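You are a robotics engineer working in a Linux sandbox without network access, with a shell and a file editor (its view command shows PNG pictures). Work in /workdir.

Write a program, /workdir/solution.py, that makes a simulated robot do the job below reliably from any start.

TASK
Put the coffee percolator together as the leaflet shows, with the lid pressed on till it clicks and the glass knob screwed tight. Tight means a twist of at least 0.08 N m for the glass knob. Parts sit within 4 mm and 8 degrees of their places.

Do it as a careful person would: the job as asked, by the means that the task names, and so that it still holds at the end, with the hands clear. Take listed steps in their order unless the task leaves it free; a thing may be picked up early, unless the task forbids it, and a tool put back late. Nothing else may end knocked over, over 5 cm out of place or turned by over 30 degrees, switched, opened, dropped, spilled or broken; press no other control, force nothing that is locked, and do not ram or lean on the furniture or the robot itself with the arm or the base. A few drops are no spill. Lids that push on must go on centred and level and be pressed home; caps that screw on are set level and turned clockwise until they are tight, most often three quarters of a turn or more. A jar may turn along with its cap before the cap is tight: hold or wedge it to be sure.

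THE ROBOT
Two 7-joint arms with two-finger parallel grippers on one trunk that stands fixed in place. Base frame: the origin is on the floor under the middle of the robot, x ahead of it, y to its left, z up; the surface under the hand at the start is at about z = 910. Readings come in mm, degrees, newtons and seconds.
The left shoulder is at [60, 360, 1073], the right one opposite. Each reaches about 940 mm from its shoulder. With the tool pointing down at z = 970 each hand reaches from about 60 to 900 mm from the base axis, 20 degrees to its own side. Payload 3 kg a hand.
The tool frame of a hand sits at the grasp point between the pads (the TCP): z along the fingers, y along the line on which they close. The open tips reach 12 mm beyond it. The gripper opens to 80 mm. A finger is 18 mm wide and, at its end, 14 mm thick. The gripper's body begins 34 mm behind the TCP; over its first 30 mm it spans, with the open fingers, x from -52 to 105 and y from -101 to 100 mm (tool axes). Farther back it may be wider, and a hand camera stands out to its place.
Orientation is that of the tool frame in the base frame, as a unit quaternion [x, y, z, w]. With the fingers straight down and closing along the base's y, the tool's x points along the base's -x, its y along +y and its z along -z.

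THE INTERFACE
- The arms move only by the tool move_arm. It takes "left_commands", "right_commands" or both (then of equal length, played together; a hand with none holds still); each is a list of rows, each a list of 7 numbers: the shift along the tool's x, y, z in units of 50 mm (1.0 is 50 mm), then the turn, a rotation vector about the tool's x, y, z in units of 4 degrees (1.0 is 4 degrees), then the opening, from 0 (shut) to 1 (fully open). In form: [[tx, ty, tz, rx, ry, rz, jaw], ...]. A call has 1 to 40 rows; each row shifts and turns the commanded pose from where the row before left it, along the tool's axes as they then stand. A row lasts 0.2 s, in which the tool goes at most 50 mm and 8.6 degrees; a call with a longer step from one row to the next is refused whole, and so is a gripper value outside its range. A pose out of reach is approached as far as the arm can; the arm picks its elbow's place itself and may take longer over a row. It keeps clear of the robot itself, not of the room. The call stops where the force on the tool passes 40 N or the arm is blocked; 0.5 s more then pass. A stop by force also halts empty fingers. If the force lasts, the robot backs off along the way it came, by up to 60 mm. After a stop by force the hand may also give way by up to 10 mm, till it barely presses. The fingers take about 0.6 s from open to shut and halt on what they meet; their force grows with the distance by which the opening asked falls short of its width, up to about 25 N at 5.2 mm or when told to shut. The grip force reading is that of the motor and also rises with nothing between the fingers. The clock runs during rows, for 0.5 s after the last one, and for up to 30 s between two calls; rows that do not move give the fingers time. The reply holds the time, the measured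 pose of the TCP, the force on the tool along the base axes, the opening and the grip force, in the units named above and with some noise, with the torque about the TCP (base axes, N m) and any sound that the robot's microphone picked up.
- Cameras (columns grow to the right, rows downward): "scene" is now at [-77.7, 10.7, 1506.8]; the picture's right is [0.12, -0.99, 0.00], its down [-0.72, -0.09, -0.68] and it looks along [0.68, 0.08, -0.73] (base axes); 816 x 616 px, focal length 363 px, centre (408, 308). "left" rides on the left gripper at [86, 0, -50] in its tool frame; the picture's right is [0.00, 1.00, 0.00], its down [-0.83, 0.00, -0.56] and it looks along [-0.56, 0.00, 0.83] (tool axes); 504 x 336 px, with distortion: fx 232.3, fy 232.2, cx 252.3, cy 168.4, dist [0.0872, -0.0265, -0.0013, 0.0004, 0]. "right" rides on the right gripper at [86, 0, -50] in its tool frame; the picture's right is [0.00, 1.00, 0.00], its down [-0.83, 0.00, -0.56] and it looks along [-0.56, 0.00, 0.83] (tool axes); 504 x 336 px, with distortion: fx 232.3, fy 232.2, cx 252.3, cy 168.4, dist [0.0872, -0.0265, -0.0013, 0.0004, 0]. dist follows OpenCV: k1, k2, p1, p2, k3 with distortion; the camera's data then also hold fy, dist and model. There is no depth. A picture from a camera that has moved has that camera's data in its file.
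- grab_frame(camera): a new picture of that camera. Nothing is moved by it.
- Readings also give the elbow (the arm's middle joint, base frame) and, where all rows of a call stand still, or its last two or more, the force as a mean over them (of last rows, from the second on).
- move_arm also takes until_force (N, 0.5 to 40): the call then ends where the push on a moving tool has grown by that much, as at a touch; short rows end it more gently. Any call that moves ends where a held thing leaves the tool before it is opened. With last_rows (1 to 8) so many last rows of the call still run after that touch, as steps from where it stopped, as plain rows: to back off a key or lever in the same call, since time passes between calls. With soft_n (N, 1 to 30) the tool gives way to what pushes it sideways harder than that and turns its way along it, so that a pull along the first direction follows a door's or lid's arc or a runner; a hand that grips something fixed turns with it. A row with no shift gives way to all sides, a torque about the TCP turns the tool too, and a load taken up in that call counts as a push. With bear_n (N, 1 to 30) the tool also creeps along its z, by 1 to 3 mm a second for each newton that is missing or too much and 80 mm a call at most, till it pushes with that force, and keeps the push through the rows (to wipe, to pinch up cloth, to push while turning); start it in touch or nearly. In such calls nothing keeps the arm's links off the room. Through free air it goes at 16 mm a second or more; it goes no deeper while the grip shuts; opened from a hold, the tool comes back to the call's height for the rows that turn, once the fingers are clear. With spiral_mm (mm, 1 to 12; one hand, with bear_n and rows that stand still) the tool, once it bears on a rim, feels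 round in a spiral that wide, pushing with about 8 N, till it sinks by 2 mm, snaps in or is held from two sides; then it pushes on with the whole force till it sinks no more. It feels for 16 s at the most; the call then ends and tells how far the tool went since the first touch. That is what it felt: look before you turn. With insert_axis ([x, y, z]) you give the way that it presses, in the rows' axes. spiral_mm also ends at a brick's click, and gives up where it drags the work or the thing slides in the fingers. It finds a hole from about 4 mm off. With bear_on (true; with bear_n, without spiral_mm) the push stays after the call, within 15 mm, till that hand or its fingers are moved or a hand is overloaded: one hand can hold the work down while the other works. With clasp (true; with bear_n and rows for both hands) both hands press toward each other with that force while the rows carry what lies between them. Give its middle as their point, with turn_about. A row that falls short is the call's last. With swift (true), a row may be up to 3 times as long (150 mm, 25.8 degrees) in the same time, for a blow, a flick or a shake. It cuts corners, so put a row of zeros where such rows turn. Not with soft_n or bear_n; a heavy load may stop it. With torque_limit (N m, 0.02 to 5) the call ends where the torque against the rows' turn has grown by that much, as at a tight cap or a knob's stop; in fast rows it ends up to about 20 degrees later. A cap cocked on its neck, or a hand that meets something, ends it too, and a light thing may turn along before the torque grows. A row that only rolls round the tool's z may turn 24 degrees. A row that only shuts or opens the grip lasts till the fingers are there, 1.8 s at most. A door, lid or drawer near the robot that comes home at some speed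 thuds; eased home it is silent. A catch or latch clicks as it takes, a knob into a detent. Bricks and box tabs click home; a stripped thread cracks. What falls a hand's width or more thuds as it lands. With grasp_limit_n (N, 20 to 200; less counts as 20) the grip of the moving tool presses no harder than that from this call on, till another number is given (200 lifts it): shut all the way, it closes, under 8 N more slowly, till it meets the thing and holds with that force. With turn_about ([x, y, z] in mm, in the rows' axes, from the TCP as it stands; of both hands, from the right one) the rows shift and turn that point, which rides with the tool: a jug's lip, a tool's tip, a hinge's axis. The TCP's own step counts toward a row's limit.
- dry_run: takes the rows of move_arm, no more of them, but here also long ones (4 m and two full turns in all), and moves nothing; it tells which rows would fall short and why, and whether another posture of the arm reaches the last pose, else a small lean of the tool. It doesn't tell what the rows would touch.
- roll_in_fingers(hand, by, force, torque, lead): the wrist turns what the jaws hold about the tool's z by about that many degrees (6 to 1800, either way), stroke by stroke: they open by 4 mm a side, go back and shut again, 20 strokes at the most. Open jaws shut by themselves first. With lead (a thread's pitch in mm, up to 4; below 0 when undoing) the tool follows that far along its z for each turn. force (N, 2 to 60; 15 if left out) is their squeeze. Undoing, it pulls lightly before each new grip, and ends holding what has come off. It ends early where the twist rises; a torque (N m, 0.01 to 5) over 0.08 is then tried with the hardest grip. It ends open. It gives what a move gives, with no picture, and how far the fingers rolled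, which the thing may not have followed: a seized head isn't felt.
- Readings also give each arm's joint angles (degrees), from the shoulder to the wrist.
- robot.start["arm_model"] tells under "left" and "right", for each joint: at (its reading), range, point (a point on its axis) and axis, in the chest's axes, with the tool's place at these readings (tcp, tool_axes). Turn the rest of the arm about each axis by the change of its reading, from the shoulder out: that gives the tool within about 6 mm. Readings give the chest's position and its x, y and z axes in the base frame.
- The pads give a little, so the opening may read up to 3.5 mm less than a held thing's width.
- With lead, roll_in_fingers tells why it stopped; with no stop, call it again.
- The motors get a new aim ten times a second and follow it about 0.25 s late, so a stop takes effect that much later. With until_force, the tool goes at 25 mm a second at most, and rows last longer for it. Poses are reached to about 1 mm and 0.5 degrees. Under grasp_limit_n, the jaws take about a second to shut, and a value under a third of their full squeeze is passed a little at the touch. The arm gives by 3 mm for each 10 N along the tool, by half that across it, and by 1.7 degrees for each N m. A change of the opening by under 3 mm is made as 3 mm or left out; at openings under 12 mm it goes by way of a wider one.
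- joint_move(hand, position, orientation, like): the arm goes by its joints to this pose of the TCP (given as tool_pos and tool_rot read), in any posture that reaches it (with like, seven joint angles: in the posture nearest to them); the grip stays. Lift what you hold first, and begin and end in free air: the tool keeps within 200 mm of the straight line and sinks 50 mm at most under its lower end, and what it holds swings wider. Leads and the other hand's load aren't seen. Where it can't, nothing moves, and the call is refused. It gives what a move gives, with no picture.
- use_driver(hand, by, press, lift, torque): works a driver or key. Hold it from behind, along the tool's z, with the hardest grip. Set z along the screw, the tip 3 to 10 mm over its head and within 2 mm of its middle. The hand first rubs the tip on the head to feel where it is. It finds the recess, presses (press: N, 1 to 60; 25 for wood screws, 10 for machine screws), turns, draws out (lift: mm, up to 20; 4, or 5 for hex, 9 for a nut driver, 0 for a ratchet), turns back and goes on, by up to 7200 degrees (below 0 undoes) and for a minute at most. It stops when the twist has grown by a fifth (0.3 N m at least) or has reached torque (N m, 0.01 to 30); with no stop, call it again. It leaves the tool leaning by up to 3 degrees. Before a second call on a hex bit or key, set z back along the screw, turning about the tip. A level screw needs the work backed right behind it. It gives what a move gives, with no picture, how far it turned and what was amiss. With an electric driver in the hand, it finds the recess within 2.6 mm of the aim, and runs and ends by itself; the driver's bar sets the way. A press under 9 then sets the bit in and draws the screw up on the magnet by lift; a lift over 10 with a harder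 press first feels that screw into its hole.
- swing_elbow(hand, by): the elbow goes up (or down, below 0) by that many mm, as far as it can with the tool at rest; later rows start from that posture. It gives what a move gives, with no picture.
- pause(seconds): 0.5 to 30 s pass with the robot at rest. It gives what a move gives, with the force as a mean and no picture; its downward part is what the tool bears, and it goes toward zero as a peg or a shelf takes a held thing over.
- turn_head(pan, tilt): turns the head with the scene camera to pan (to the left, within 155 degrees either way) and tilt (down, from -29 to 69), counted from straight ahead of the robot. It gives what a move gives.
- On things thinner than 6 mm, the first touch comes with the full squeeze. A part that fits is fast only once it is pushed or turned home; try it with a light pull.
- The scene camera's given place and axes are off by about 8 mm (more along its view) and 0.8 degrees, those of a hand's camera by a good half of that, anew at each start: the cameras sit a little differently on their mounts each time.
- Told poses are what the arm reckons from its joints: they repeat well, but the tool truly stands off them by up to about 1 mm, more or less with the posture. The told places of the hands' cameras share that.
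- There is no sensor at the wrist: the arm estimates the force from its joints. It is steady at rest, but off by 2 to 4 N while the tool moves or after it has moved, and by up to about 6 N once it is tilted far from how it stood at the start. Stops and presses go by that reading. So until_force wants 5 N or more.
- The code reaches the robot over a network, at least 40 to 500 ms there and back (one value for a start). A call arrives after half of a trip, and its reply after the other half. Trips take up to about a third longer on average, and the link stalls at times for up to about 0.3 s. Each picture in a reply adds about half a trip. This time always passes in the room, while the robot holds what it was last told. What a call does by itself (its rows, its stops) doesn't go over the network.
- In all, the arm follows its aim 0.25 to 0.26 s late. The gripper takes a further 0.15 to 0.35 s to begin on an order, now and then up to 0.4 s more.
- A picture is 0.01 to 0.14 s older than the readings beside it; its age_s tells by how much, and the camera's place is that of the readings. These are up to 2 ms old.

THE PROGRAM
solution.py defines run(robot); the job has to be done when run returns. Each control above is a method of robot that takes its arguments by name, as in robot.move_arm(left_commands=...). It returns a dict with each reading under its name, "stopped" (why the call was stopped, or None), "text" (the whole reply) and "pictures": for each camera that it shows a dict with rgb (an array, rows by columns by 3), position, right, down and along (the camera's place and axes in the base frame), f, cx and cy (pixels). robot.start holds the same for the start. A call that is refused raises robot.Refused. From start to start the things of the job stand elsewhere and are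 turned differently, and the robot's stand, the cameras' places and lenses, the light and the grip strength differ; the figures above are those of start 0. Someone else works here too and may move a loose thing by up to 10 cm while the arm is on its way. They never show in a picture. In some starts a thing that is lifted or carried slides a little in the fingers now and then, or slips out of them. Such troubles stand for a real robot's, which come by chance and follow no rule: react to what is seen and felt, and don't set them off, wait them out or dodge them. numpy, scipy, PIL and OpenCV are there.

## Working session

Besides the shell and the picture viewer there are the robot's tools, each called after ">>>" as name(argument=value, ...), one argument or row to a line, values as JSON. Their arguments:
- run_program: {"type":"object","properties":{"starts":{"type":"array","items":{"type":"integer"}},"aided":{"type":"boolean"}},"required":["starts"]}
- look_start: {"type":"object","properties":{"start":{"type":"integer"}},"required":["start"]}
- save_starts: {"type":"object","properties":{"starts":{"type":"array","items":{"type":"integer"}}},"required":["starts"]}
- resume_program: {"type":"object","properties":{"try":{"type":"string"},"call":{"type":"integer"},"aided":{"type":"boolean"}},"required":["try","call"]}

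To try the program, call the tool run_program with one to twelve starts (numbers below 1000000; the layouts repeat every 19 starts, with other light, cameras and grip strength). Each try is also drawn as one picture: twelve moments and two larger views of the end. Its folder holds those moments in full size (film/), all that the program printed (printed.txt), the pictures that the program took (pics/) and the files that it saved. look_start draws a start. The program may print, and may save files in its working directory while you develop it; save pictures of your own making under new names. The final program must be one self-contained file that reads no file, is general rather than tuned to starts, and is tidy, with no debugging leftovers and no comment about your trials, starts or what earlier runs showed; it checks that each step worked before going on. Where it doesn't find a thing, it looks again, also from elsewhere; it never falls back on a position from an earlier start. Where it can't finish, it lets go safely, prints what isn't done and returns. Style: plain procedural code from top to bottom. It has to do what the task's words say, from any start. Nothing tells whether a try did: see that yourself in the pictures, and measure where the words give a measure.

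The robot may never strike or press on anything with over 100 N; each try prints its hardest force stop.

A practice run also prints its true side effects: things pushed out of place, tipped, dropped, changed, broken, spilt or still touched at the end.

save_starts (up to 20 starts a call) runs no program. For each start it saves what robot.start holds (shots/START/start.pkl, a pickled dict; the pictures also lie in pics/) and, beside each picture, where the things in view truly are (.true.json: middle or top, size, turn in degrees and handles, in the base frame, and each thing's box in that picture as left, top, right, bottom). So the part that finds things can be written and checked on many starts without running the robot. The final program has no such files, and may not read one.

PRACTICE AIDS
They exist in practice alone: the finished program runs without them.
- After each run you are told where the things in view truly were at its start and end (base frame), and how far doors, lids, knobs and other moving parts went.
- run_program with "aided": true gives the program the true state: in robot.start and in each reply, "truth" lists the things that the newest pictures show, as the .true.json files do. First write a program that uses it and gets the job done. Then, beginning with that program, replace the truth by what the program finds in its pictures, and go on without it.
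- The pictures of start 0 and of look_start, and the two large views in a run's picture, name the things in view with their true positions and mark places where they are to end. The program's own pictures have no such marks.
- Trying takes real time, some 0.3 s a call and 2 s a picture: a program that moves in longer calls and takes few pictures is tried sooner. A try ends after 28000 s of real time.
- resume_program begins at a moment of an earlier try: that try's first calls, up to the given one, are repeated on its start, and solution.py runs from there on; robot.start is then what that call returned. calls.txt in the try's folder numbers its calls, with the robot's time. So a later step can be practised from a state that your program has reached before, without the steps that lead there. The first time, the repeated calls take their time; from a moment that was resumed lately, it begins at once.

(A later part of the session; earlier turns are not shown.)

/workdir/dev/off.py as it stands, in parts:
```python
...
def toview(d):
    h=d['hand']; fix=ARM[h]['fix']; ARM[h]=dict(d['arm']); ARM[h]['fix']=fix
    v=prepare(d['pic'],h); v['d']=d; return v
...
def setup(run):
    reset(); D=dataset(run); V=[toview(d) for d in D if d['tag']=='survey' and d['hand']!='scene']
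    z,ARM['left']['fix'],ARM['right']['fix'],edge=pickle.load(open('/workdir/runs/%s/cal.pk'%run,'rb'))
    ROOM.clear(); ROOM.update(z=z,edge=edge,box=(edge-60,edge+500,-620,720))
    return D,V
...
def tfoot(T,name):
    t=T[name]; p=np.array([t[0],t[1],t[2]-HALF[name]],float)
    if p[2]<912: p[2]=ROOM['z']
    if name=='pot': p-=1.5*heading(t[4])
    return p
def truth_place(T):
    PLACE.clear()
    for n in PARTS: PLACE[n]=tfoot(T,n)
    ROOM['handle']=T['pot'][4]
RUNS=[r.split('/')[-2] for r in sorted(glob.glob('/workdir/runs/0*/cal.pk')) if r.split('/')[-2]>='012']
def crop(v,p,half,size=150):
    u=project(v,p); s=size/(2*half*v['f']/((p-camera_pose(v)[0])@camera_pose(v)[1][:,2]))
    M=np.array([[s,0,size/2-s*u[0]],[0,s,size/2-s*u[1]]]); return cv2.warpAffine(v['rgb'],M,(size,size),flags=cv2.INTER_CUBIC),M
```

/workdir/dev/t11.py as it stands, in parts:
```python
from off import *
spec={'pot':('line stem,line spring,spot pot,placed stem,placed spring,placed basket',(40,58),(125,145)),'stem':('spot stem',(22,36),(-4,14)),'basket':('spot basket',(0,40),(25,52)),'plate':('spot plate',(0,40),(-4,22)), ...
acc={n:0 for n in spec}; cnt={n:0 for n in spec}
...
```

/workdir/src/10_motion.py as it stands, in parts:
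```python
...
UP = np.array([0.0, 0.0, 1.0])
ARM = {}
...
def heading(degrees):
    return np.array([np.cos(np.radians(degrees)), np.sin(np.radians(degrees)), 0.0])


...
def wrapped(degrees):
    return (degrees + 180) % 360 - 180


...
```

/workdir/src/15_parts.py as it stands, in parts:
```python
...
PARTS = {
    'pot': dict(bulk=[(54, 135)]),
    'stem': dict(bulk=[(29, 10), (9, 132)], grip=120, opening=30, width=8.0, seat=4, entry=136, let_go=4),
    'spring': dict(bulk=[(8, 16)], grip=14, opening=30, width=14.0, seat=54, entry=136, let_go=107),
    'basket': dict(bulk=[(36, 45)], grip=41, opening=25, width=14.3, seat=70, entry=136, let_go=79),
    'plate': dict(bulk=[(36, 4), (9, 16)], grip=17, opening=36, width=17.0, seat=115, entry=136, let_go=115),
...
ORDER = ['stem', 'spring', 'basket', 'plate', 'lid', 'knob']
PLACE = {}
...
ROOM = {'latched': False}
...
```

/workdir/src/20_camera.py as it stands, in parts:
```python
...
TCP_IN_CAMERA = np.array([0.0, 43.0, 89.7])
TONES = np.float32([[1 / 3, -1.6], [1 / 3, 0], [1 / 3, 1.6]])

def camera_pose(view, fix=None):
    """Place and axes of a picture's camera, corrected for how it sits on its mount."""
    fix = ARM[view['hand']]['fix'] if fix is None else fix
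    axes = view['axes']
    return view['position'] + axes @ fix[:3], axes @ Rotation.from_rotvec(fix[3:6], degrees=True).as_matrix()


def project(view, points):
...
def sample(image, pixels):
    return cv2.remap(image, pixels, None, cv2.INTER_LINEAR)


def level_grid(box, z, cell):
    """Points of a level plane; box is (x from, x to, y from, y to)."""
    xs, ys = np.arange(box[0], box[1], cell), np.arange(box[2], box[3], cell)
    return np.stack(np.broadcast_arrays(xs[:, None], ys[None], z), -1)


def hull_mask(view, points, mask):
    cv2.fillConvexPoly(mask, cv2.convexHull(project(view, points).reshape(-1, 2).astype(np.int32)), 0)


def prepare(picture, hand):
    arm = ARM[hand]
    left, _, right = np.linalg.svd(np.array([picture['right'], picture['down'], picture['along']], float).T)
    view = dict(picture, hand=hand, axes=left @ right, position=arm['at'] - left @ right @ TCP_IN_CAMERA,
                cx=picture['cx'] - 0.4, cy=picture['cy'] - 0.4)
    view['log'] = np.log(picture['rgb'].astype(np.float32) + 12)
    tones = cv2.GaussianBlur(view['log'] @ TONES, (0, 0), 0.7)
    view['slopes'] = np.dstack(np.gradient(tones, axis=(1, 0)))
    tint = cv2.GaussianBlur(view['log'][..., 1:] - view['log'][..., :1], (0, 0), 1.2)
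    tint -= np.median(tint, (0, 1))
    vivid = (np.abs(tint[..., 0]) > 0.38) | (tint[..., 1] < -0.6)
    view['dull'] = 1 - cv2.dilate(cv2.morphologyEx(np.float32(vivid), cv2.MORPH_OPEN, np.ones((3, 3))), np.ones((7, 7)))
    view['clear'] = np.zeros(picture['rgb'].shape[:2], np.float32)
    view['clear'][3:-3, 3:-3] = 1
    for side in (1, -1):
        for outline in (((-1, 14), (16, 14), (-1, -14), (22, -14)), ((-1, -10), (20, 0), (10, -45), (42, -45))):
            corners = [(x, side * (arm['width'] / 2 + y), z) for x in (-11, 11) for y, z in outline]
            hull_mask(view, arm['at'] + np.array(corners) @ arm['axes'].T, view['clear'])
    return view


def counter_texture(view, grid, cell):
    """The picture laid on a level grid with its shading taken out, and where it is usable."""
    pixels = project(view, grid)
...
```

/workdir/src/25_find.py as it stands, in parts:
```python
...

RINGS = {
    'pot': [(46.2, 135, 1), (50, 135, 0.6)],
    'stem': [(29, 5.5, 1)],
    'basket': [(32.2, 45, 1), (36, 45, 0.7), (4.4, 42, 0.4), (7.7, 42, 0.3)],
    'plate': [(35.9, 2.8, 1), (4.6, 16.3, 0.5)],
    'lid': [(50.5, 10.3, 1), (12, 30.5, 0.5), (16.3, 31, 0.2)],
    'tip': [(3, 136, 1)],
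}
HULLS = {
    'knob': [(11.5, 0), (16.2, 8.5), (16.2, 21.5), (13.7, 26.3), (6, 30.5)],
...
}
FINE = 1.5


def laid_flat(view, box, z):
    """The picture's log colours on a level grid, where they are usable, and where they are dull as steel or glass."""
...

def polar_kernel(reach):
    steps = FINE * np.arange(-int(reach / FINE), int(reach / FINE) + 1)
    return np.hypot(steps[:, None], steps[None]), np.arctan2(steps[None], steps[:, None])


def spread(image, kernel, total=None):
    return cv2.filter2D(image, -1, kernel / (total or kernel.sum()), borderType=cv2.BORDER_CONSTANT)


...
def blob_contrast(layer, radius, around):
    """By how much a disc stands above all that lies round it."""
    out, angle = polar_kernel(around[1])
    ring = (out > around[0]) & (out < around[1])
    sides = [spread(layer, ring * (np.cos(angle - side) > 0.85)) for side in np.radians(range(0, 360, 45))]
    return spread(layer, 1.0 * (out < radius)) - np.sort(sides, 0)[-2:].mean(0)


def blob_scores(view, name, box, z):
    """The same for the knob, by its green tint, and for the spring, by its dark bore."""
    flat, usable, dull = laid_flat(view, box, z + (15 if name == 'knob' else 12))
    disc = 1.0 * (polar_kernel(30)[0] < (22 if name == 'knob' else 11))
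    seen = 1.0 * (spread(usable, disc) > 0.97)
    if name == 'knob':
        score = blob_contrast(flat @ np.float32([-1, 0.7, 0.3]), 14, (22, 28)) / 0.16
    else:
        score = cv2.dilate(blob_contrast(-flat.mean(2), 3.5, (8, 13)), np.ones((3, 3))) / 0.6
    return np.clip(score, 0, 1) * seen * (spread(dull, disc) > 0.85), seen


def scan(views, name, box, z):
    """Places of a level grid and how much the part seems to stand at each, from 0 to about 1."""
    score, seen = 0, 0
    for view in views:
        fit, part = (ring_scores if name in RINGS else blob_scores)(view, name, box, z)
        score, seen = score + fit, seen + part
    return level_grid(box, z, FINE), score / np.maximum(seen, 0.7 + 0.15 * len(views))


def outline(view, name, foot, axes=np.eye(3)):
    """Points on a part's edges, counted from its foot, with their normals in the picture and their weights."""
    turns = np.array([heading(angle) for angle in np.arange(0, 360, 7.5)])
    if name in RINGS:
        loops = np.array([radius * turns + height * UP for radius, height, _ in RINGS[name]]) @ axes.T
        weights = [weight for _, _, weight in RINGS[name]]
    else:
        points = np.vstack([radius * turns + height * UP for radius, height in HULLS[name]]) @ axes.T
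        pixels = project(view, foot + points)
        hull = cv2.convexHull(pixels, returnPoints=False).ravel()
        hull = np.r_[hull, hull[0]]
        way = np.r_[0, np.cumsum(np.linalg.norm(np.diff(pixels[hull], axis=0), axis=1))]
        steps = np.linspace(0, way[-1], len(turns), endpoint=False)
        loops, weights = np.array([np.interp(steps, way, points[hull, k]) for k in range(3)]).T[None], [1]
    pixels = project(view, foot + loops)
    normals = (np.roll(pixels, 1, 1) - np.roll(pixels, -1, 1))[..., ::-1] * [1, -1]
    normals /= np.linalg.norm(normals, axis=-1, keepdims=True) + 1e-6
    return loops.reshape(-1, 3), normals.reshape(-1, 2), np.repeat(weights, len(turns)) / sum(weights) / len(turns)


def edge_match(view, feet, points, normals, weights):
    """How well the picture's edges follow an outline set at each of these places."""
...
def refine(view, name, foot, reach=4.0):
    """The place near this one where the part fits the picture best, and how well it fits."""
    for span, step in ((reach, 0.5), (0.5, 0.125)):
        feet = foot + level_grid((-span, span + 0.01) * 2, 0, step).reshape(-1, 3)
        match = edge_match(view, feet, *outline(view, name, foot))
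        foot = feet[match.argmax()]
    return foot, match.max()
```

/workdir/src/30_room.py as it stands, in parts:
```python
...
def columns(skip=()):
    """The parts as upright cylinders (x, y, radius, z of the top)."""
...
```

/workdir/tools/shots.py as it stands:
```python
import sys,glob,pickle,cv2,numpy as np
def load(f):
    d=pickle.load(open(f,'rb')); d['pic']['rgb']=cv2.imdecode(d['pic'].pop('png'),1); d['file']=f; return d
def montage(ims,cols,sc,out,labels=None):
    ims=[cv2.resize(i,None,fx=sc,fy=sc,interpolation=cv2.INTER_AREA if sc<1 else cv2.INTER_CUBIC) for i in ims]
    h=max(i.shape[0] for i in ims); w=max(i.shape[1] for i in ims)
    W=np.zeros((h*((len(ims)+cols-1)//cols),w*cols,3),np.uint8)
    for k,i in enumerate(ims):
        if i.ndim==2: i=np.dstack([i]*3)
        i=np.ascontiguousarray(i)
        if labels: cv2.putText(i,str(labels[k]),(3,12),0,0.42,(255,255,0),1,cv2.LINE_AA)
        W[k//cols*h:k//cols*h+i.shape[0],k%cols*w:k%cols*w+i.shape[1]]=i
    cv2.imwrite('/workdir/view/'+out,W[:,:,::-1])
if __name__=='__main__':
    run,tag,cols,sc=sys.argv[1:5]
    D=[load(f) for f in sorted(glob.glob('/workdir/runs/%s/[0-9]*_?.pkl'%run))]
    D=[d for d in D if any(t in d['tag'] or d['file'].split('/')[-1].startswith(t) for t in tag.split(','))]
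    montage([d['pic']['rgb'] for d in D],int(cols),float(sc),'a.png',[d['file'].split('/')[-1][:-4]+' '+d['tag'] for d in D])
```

```bash
cd /workdir && python - <<'E'
p='src/25_find.py'; s=open(p).read()
a=s.index('def blob_scores'); b=s.index('def scan(')
s=s[:a]+'''def blob_scores(view, name, box, z):
    """The same for the knob, by its green tint, and for the spring, by its dark bore and its glinting coils."""
    flat, usable, dull = laid_flat(unhidden(view, name), box, z + (15 if name == 'knob' else 9))
    disc = 1.0 * (polar_kernel(30)[0] < (22 if name == 'knob' else 11))
    seen = 1.0 * (spread(usable, disc) > 0.97)
    if name == 'knob':
        cues = [blob_contrast(flat @ np.float32([-1, 0.7, 0.3]), 14, (22, 28)) / 0.16]
    else:
        grey = flat.mean(2)
        ground = cv2.medianBlur(np.uint8(grey * 45), 25) / np.float32(45)
        slope = np.hypot(*np.gradient(cv2.GaussianBlur(grey, (0, 0), 0.6)))
        cues = [cv2.dilate(blob_contrast(-grey, 3.5, (8, 13)), np.ones((3, 3))) / 0.6,
                blob_contrast(np.minimum(np.abs(grey - ground), 0.5), 7, (14, 24)) / 0.25,
                blob_contrast(np.minimum(slope, 0.2), 7, (14, 24)) / 0.08]
    return np.clip(cues, 0, 1).mean(0) * seen * (spread(dull, disc) > 0.85), seen


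'''+s[b:]
s=s.replace('''def polar_kernel(''','''def unhidden(view, name):
    """The view without the stretches that the other parts cover."""
    clear = view['clear'].copy()
    for x, y, radius, top in columns(skip=[name, ARM[view['hand']]['holds']]):
        hull_mask(view, [x, y, 0] + radius * CIRCLE + np.array([ROOM['z'], top])[:, None, None] * UP, clear)
    return dict(view, clear=clear)


def polar_kernel(''')
s=s.replace("    turns = np.array([heading(angle) for angle in np.arange(0, 360, 7.5)])\n","").replace('len(turns)','len(CIRCLE)').replace('* turns','* CIRCLE')
s=s.replace("FINE = 1.5\n","FINE = 1.5\nCIRCLE = np.array([heading(angle) for angle in np.arange(0, 360, 7.5)])\n")
s+='''

def peaks(grid, score, count):
    """The best places, well apart from each other, with their scores."""
    found, score = [], score.copy()
    for _ in range(count):
        best = np.unravel_index(score.argmax(), score.shape)
        found.append((grid[best], score[best]))
        score[np.linalg.norm(grid - grid[best], axis=-1) < 18] = -1
    return found
'''
open(p,'w').write(s)
E
cd dev; cat > t21.py <<'E'
from off import *
res={}
for run in RUNS:
    D,V=setup(run)
    for d in D:
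        w=d['tag'].split()
        if w[0] not in('spot','line','placed') or d['hand']=='scene': continue
        truth_place(d['TRUE'])
        if w[0]=='spot': n=w[1] if not(w[1]=='knob' and d['TRUE']['knob'][2]>1000) else 'lid'
        elif w[1]=='knob' or d['tag']=='placed lid': n='lid'
        else: n='pot'
        v=toview(d); c=PLACE[n].copy(); key=n
        if c[2]>912: c[2]=ROOM['z']+PARTS[n]['seat']; key+=' in '+w[0]+w[1]
        elif w[0]=='spot': key+=' hi' if d['arm']['at'][2]-c[2]-PARTS[n].get('grip',135)>100 else ' lo'
        else: key+=' '+d['tag']
        g,s=scan([v],n,(c[0]-160,c[0]+160,c[1]-160,c[1]+160),c[2])
        t=(0,0);f=(0,0);fp=0
        for p,sc in peaks(g,s,5):
            q=refine(v,n,p)[1]
            if np.linalg.norm(p-c)<6: t=(sc,q)
            elif sc*q>f[0]*f[1]: f=(sc,q); fp=p-c
        res.setdefault(key,[]).append((*t,*f,t[0]*t[1],f[0]*f[1]))
        if t[0]*t[1]<1.5*f[0]*f[1]: print(run,d['file'][-9:],key,np.array(t),np.array(f),fp)
for k in sorted(res):
    r=np.array(res[k]); print('%-20s n%3d true scan'%(k,len(r)),np.percentile(r[:,0],[0,50]),'q',np.percentile(r[:,1],[0,50]),'prod',np.percentile(r[:,4],[0,50]),'false',r[:,[2,3,5]].max(0))
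E
time python t21.py
```

```text
012_start8 037_l.pkl stem hi [0.7  0.28] [0.67 0.23] [117.5   9.5   0. ]
013_start14 155_r.pkl pot line lid [0 0] [0.6 0.3] [ 6.5 -1.   0. ]
013_start16 037_r.pkl stem hi [0.75 0.31] [0.55 0.33] [  41.  -131.5    0. ]
014_start15 089_l.pkl spring lo [0 0] [0.6  0.11] [5.  6.5 0. ]
014_start16 037_r.pkl stem hi [0.74 0.3 ] [0.54 0.29] [  39.5 -131.5    0. ]
014_start23 072_l.pkl spring lo [0 0] [0.82 0.28] [3.5 5.  0. ]
014_start25 037_l.pkl stem hi [0.56 0.2 ] [0.55 0.2 ] [-127.   83.    0.]
basket hi            n 11 true scan [0.77 0.86] q [0.4  0.45] prod [0.31 0.39] false [0.44 0.12 0.05]
basket lo            n 11 true scan [0.76 0.86] q [0.39 0.49] prod [0.33 0.42] false [0.27 0.09 0.02]
knob hi              n 11 true scan [0.71 0.9 ] q [0.26 0.29] prod [0.18 0.26] false [0.73 0.13 0.06]
knob lo              n 11 true scan [0.69 0.83] q [0.25 0.26] prod [0.17 0.21] false [0.08 0.09 0.  ]
lid hi               n 15 true scan [0.71 0.8 ] q [0.37 0.41] prod [0.28 0.32] false [0.33 0.17 0.05]
lid in lineknob      n 11 true scan [0.71 0.78] q [0.35 0.41] prod [0.25 0.32] false [0.36 0.13 0.03]
lid in placedknob    n 11 true scan [0.62 0.65] q [0.23 0.29] prod [0.14 0.18] false [0.33 0.12 0.04]
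lid in placedlid     n 11 true scan [0.74 0.77] q [0.35 0.4 ] prod [0.26 0.3 ] false [0.39 0.14 0.04]
lid in spotknob      n 11 true scan [0.51 0.62] q [0.24 0.26] prod [0.14 0.16] false [0.34 0.12 0.03]
lid in spotlid       n 11 true scan [0.7 0.8] q [0.39 0.4 ] prod [0.29 0.33] false [0.41 0.12 0.04]
lid lo               n 14 true scan [0.69 0.81] q [0.38 0.44] prod [0.27 0.35] false [0.4  0.14 0.04]
plate hi             n 12 true scan [0.7  0.89] q [0.35 0.41] prod [0.24 0.36] false [0.43 0.16 0.05]
plate lo             n 12 true scan [0.65 0.88] q [0.31 0.45] prod [0.2  0.39] false [0.35 0.13 0.05]
pot hi               n  8 true scan [0.71 0.8 ] q [0.45 0.48] prod [0.35 0.36] false [0.34 0.16 0.04]
pot line basket      n 11 true scan [0.62 0.74] q [0.41 0.44] prod [0.25 0.33] false [0.45 0.19 0.08]
pot line lid         n 11 true scan [0.   0.59] q [0.   0.32] prod [0.   0.19] false [0.6  0.3  0.18]
pot line plate       n 11 true scan [0.68 0.72] q [0.41 0.43] prod [0.28 0.31] false [0.48 0.19 0.09]
pot line spring      n 12 true scan [0.68 0.71] q [0.4  0.44] prod [0.27 0.32] false [0.41 0.18 0.07]
pot line stem        n 14 true scan [0.58 0.83] q [0.34 0.45] prod [0.2  0.37] false [0.41 0.23 0.09]
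pot lo               n  4 true scan [0.71 0.74] q [0.4  0.43] prod [0.29 0.32] false [0.28 0.13 0.03]
pot placed basket    n 11 true scan [0.76 0.85] q [0.39 0.44] prod [0.32 0.37] false [0.51 0.17 0.09]
pot placed plate     n 11 true scan [0.78 0.85] q [0.41 0.44] prod [0.32 0.38] false [0.47 0.18 0.08]
pot placed spring    n 11 true scan [0.78 0.85] q [0.43 0.46] prod [0.34 0.38] false [0.47 0.19 0.09]
pot placed stem      n 14 true scan [0.77 0.86] q [0.41 0.45] prod [0.32 0.39] false [0.42 0.17 0.06]
spring hi            n 22 true scan [0.81 1.  ] q [0.22 0.27] prod [0.2  0.26] false [0.95 0.17 0.13]
spring lo            n 22 true scan [0.   0.89] q [0.   0.27] prod [0.   0.23] false [0.82 0.28 0.23]
stem hi              n 17 true scan [0.56 0.72] q [0.2  0.33] prod [0.11 0.24] false [0.67 0.33 0.18]
stem lo              n 17 true scan [0.66 0.74] q [0.3  0.37] prod [0.21 0.26] false [0.65 0.21 0.14]
real	0m28.718s
user	0m28.780s
sys	0m0.104s
```

```bash
cd /workdir && python - <<'E'
p='src/20_camera.py'; s=open(p).read()
s=s.replace("""view['clear'])
    return view
""","""view['clear'])
    for radius, top in PARTS[arm['holds']]['bulk'] if arm['holds'] in ORDER else ():
        foot = arm['at'] + arm['axes'] @ arm['part']
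        hull_mask(view, foot + (radius + 2) * CIRCLE + np.array([-4, top])[:, None, None] * UP, view['clear'])
    return view
""")
s=s.replace("TONES = np.float32","CIRCLE = np.array([heading(angle) for angle in np.arange(0, 360, 7.5)])\nTONES = np.float32")
open(p,'w').write(s)
p='src/25_find.py'; s=open(p).read()
s=s.replace("CIRCLE = np.array([heading(angle) for angle in np.arange(0, 360, 7.5)])\n","")
open(p,'w').write(s)
E
cd dev; cat > t22.py <<'E'
from off import *
res={};ims=[];lab=[]
for run in RUNS:
    D,V=setup(run)
    for d in D:
        w=d['tag'].split()
        if w[0] not in('line','placed') or d['hand']=='scene' or w[1]=='knob' or d['tag']=='placed lid': continue
        truth_place(d['TRUE']); v=toview(d); c=PLACE['pot']
        p,q=refine(v,'pot',c,4); e=p-c; h=heading(d['arm']['yaw']); hh=heading(ROOM['handle'])
        res.setdefault(d['tag'],[]).append((e@h,e@np.cross(UP,h),e@hh,q))
        if w[0]=='line' and run in('014_start15','012_start3'):
            im=(v['rgb']*(0.5+0.5*v['clear'][...,None])).astype(np.uint8)
            for u in project(v,p+outline(v,'pot',p)[0]): cv2.circle(im,(int(u[0]+.5),int(u[1]+.5)),0,(255,0,0))
            ims.append(im[:240,100:400]); lab.append(d['tag']+str(e[:2]))
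for k in sorted(res):
    r=np.array(res[k]); print('%-14s n%3d bias'%(k,len(r)),np.mean(r,0),'sd',r.std(0))
montage(ims,5,1,'a.png',lab)
E
python t22.py
```

```text
line basket    n 11 bias [-0.61 -0.22 -0.27  0.41] sd [0.81 0.61 0.66 0.03]
line lid       n 11 bias [ 0.41 -0.6  -0.76  0.33] sd [0.77 0.65 0.75 0.08]
line plate     n 11 bias [-0.54 -0.57 -0.54  0.43] sd [0.6  0.69 0.65 0.02]
line spring    n 12 bias [-0.73 -0.2  -0.16  0.44] sd [0.77 0.66 0.7  0.03]
line stem      n 14 bias [-0.   -0.35 -0.77  0.46] sd [1.18 0.61 0.89 0.03]
placed basket  n 11 bias [ 0.37 -0.63 -0.8   0.44] sd [0.58 0.46 0.5  0.02]
placed plate   n 11 bias [ 0.47 -0.72 -0.87  0.44] sd [0.65 0.6  0.6  0.02]
placed spring  n 11 bias [ 0.42 -0.6  -0.74  0.45] sd [0.41 0.59 0.53 0.02]
placed stem    n 14 bias [ 0.2  -0.54 -0.76  0.45] sd [0.74 0.63 0.46 0.02]
```

View /workdir/view/a.png

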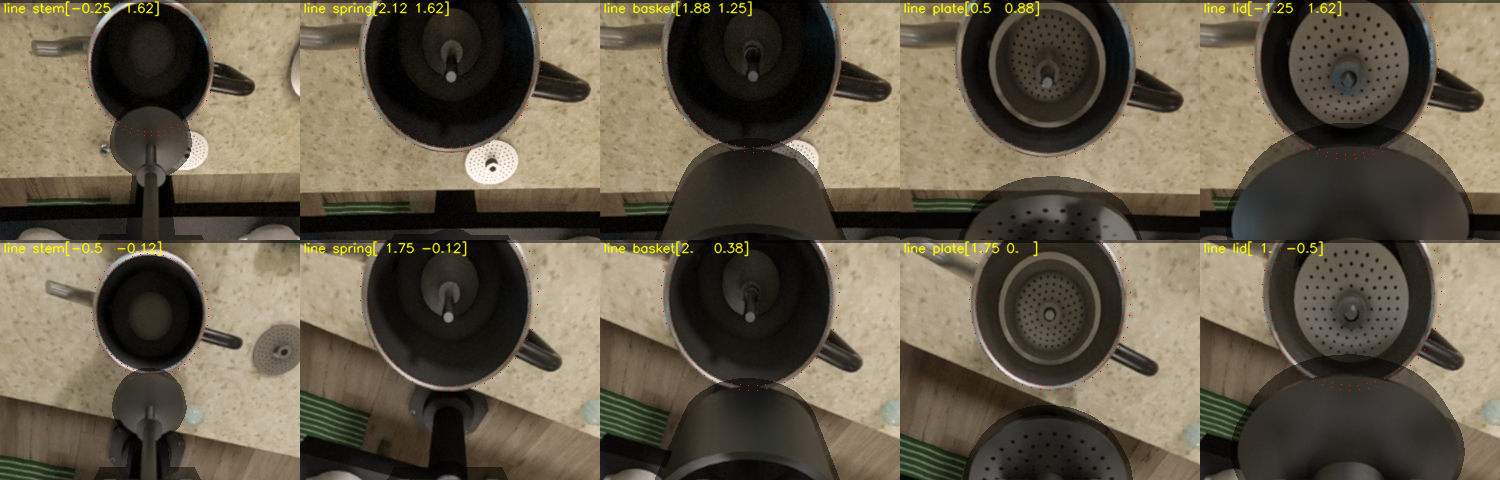

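```bash
cd /workdir/dev && sed -i 's/p-=1.5\*heading/p-=2.25*heading/' off.py stubs.py && cat > t23.py <<'E'
from off import *
ims=[];lab=[]
for run in RUNS[::2]:
    D,V=setup(run)
    for d in [d for d in D if d['tag'] in('placed spring','line lid')]:
        truth_place(d['TRUE']); v=toview(d); c=PLACE['pot']
        p,q=refine(v,'pot',c,4)
        ang=np.radians(d['arm']['yaw']+np.arange(0,360,1.)); r=np.arange(40,56,.15)
        pts=p+135*UP+np.stack([r[:,None]*np.cos(ang),r[:,None]*np.sin(ang),0*r[:,None]*ang],-1)
        im=sample(v['rgb'],project(v,pts)); im=(255*(im/255.)**.6).astype(np.uint8)
        for rr in (46,48,50): im[int((rr-40)/.15),::6]=(255,0,0)
        ims.append(im); lab.append(run+d['tag'])
montage(ims,2,1.8,'a.png',lab)
E
python t23.py
```

```text
(no output)
```

View /workdir/view/a.png

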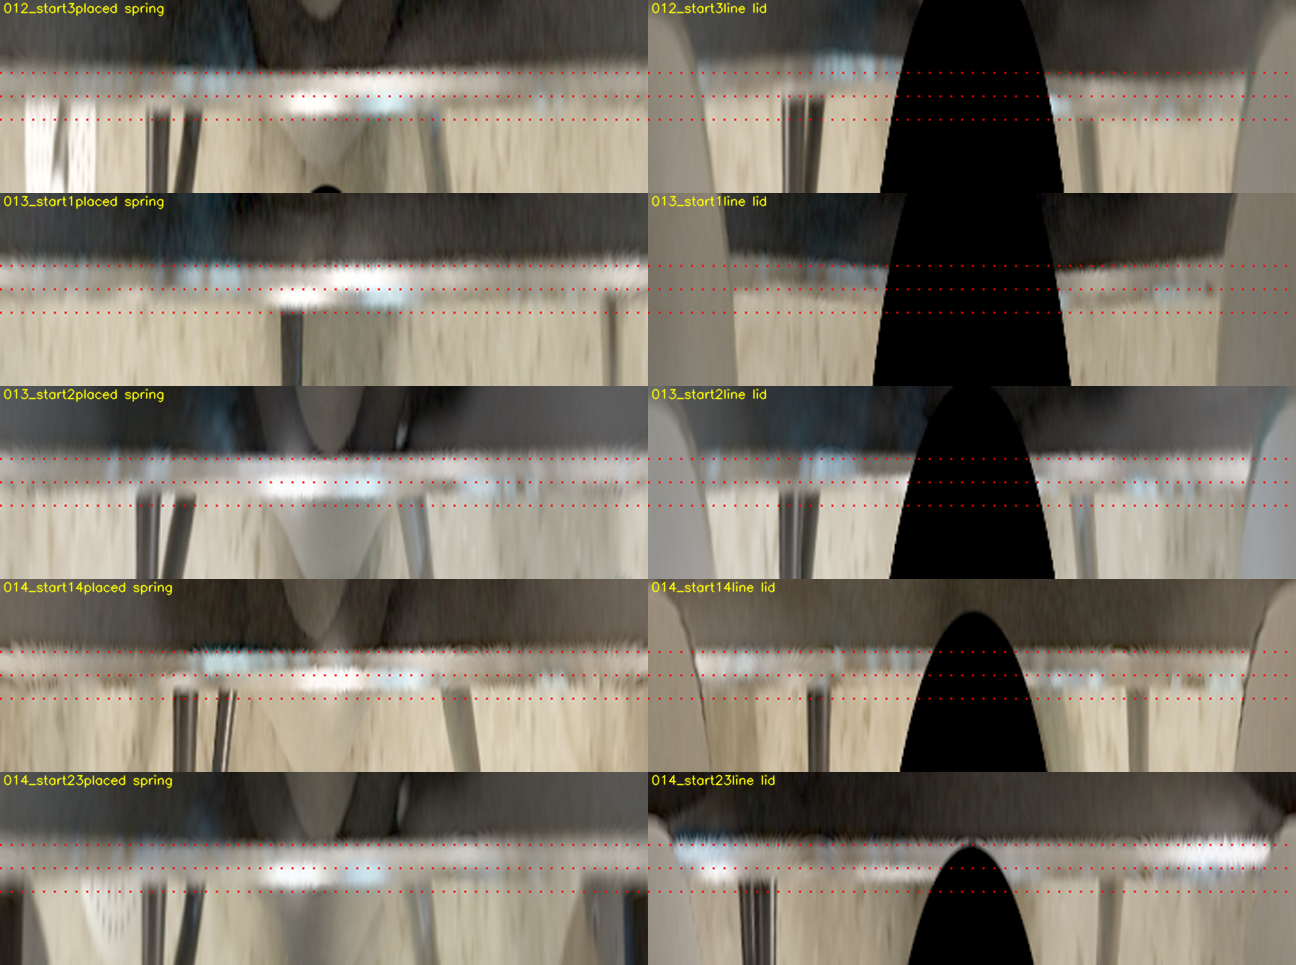

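```bash
cd /workdir/dev && cat > t24.py <<'E'
from off import *
J={}
for run in RUNS:
    D,V=setup(run)
    for d in D:
        w=d['tag'].split()
        if d['hand']=='scene': continue
        if w[0]=='spot': jobs=[w[1]] if not(w[1]=='knob' and d['TRUE']['knob'][2]>1000) else []
        elif w[0] in('line','placed'):
            if d['tag'] in('line knob','placed lid'): jobs=['lid']
            elif w[1]=='knob': jobs=[]
            else: jobs=['pot']+(['tip'] if d['tag'] in('line spring','line basket','line plate','placed stem','placed spring','placed basket') else [])+([w[1]] if d['tag'] in('placed basket','placed plate') else [])
        else: continue
        v=toview(d); pl,ax=camera_pose(v)
        v={k:v[k] for k in('slopes','clear','f','fy','cx','cy','dist')}; v.update(position=pl,axes=ax,hand='left')
        for n in jobs:
            if n not in RINGS: continue
            c=tfoot(d['TRUE'],'stem' if n=='tip' else n)
            if n=='tip': c[2]=ROOM['z']
            elif c[2]>912: c[2]=ROOM['z']+PARTS[n]['seat']
            if n in('pot','tip') and (len(J.get(n,[]))+int(d['file'][-7]))%2: continue
            J.setdefault(n,[]).append((v,c,heading(d['arm']['yaw'])))
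ARM['left']['fix']=np.zeros(6)
def fit(v,n,c):
    feet=c+level_grid((-1.5,1.51)*2,0,.25).reshape(-1,3); m=edge_match(v,feet,*outline(v,n,c))-0.01*((feet-c)**2).sum(1); return m.max()
for n in J:
    R=RINGS[n]
    for it in range(2):
      for k in range(len(R)):
        for j,st in ((0,.3),(1,.7)):
            r0=list(R[k]); sc=[]
            for s in (-2,-1,0,1,2):
                r=list(r0); r[j]+=s*st; R[k]=tuple(r); sc.append(np.mean([fit(v,n,c) for v,c,_ in J[n]]))
            r0[j]=round(r0[j]+(np.argmax(sc)-2)*st,2); R[k]=tuple(r0)
    e=np.array([np.r_[(refine(v,n,c)[0]-c)@np.array([h,np.cross(UP,h)]).T,refine(v,n,c)[1]] for v,c,h in J[n]])
    print(n,R,len(J[n]),e.mean(0),e.std(0),flush=True)
E
time python t24.py
```

```text
stem [(np.float64(29.0), np.float64(4.8), 1)] 34 [-0.18  0.18  0.34] [0.56 0.57 0.04]
pot [(np.float64(45.6), np.float64(135.0), 1), (np.float64(49.1), np.float64(134.3), 0.6)] 38 [-0.25 -0.37  0.52] [0.54 0.59 0.03]
basket [(np.float64(32.5), np.float64(44.3), 1), (np.float64(36.0), np.float64(44.3), 0.7), (np.float64(4.7), np.float64(42.0), 0.4), (np.float64(7.4), np.float64(42.0), 0.3)] 33 [-0.04 -0.06  0.49] [0.62 0.48 0.04]
plate [(np.float64(35.9), np.float64(3.5), 1), (np.float64(4.9), np.float64(16.3), 0.5)] 35 [-0.26 -0.09  0.46] [0.5  0.44 0.07]
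tip [(np.float64(2.4), np.float64(136.0), 1)] 12 [-0.17 -0.27  0.51] [0.36 0.4  0.08]
lid [(np.float64(50.5), np.float64(10.3), 1), (np.float64(12.3), np.float64(29.8), 0.5), (np.float64(16.6), np.float64(32.4), 0.2)] 62 [-0.47 -0.11  0.43] [0.53 0.54 0.03]
real	0m48.899s
user	0m48.368s
sys	0m0.686s
```

```bash
cd /workdir && python - <<'E'
p='src/25_find.py'; s=open(p).read()
a=s.index('RINGS = {'); b=s.index('HULLS')
s=s[:a]+'''RINGS = {
    'pot': [(45.6, 135, 1), (49.1, 134.3, 0.6)],
    'stem': [(29, 5, 1)],
    'basket': [(32.5, 44.5, 1), (36, 44.5, 0.7), (4.7, 42, 0.4), (7.4, 42, 0.3)],
    'plate': [(35.9, 3.3, 1), (4.9, 16.3, 0.5)],
    'lid': [(50.5, 10.3, 1), (12.3, 30, 0.5), (16.5, 31.5, 0.2)],
    'tip': [(2.5, 136, 1)],
}
'''+s[b:]
s+='''

def handle_bearing(views, pot):
    """The direction of the pot's black handle, and how clearly it shows, from 0 to about 1."""
    angles = np.arange(0, 360, 2)
    ways = np.array([heading(angle) for angle in angles])
    path = np.array([pot + out * ways + height * UP for out, height in HANDLE])
    score = seen = 0
    for view in views:
        clear = view['clear'].copy()
        hull_mask(view, pot + 54 * CIRCLE + np.array([0, 138])[:, None, None] * UP, clear)
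        pixels = project(view, path)
        grey, shown = sample(view['log'].mean(2), pixels), sample(clear, pixels) > 0.99
        sides = np.minimum(*[np.roll(np.where(shown, grey, 9), by, 1) for by in (-8, 8)])
        shown &= sides < 9
        score, seen = score + (np.clip((sides - grey) / 0.7, -0.3, 1) * shown).sum(0), seen + shown.sum(0)
    score = score / np.maximum(seen, 3 + len(views))
    score = np.mean([np.roll(score, by) for by in range(-2, 3)], 0)
    return angles[score.argmax()], score.max()
'''
s=s.replace("FINE = 1.5\n","HANDLE = [(60, 116), (68, 116), (76, 115), (84, 110), (88, 100), (88, 88), (88, 76), (88, 64), (86, 52)]\nFINE = 1.5\n")
open(p,'w').write(s)
E
cd dev; cat > t25.py <<'E'
from off import *
res={};ims=[];lab=[]
for run in RUNS:
    D,V=setup(run); truth_place(V[-1]['d']['TRUE'])
    a,s=handle_bearing(V,PLACE['pot']); print(run,wrapped(a-ROOM['handle']),round(s,2))
    if run=='013_start1':
        for v in V:
            im,M=crop(v,PLACE['pot']+80*UP,120,200)
            for o,h in HANDLE:
                u=M@np.r_[project(v,PLACE['pot']+o*heading(ROOM['handle'])+h*UP),1]; cv2.circle(im,(int(u[0]+.5),int(u[1]+.5)),1,(255,0,0))
            ims.append(im)
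    for d in D:
        if d['hand']=='scene' or not(d['tag'].split()[0] in('line','placed','pressed','screwed') or d['tag']=='spot pot' or d['tag'] in('spot lid','spot knob') and d['TRUE'][d['tag'][5:]][2]>1000): continue
        truth_place(d['TRUE']); a,s=handle_bearing([toview(d)],PLACE['pot'])
        res.setdefault(d['tag'],[]).append((wrapped(a-ROOM['handle']),s))
for k in sorted(res): print(k,' '.join('%d/%.2f'%x for x in res[k]))
montage(ims,7,1,'a.png')
E
python t25.py
```

```text
012_start3 -2.0 0.8
012_start8 2.0 0.65
013_start1 -1.0 0.61
013_start14 1.0 0.65
013_start15 0.0 0.83
013_start16 -1.0 0.52
013_start2 -2.0 0.8
013_start8 0.0 0.65
014_start14 1.0 0.63
014_start15 -2.0 0.83
014_start16 -1.0 0.51
014_start20 -1.0 0.55
014_start23 0.0 0.81
014_start25 1.0 0.73
line basket 0/0.99 -86/0.38 -115/0.06 1/1.00 -2/0.97 123/0.85 137/0.90 0/0.99 165/0.08 0/0.96 -1/0.89
line knob -2/0.97 36/0.63 179/0.45 -1/0.99 0/1.00 169/0.91 -1/0.92 0/0.95 179/0.31 1/0.97 -1/0.96
line lid -2/0.97 40/0.60 -55/0.08 -1/0.92 -2/0.98 121/0.93 -1/0.91 0/0.98 -55/0.06 0/0.93 -1/0.97
line plate -2/0.94 146/0.15 179/0.42 -1/0.93 0/0.97 119/0.73 -3/0.90 0/0.95 179/0.38 0/0.95 -1/0.94
line spring 0/1.00 -180/0.28 -86/0.38 179/0.43 -1/0.93 0/0.96 169/0.96 -3/0.89 0/0.99 179/0.38 0/0.98 -1/0.90
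line stem 0/0.94 36/0.48 57/0.17 1/0.95 -2/0.85 -143/0.28 -2/0.89 -141/0.81 -1/0.72 0/0.85 -147/0.29 59/0.16 0/0.89 1/0.84
placed basket 0/0.91 -82/0.38 -157/0.67 1/0.98 0/0.91 171/0.74 179/0.70 0/0.95 -157/0.75 0/0.85 -1/0.99
placed knob 0/0.92 2/0.54 -163/0.75 -1/1.00 -2/0.89 169/0.67 -1/0.90 -1/0.94 -161/0.74 1/0.99 -1/0.81
placed lid -2/0.90 0/0.54 -163/0.75 -1/0.96 0/0.92 169/0.71 -1/0.96 0/0.95 -161/0.74 1/0.99 1/0.76
placed plate -2/0.91 -180/0.29 -163/0.75 -1/0.95 0/0.91 169/0.71 -3/0.58 0/0.95 -159/0.75 0/0.82 1/0.78
placed spring 0/0.91 -82/0.39 -1/0.63 -1/0.95 0/0.91 171/0.72 -3/0.56 0/0.95 -1/0.67 0/0.84 -1/1.00
placed stem 0/0.90 2/0.38 -157/0.71 1/0.97 -2/0.97 -21/0.44 -2/0.97 171/0.73 -3/0.81 -2/0.97 -155/0.33 -159/0.73 0/0.97 1/0.95
pressed lid -2/0.62 2/0.56 1/0.66 -1/0.86 62/0.30 -1/0.46 -3/0.80 -178/0.37 1/0.74 -177/0.32 -1/0.62
screwed 0/0.59 2/0.52 0/0.62 -1/0.84 -1/0.45 -178/0.40 -3/0.74 0/0.56 -59/0.68 0/0.38 0/0.75
spot knob -2/0.58 2/0.56 1/0.67 1/0.81 60/0.45 -1/0.46 -3/0.77 -177/0.33 1/0.66 -177/0.34 -1/0.66
spot lid -2/0.60 2/0.56 1/0.67 1/0.84 62/0.33 -1/0.47 -1/0.80 -178/0.37 1/0.67 -177/0.35 -1/0.65
spot pot -14/0.33 -34/0.21 -7/0.44 1/0.87 1/0.90 -1/0.81 0/0.53 -2/0.53 2/0.50 -2/0.44 0/0.56 0/0.46
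```

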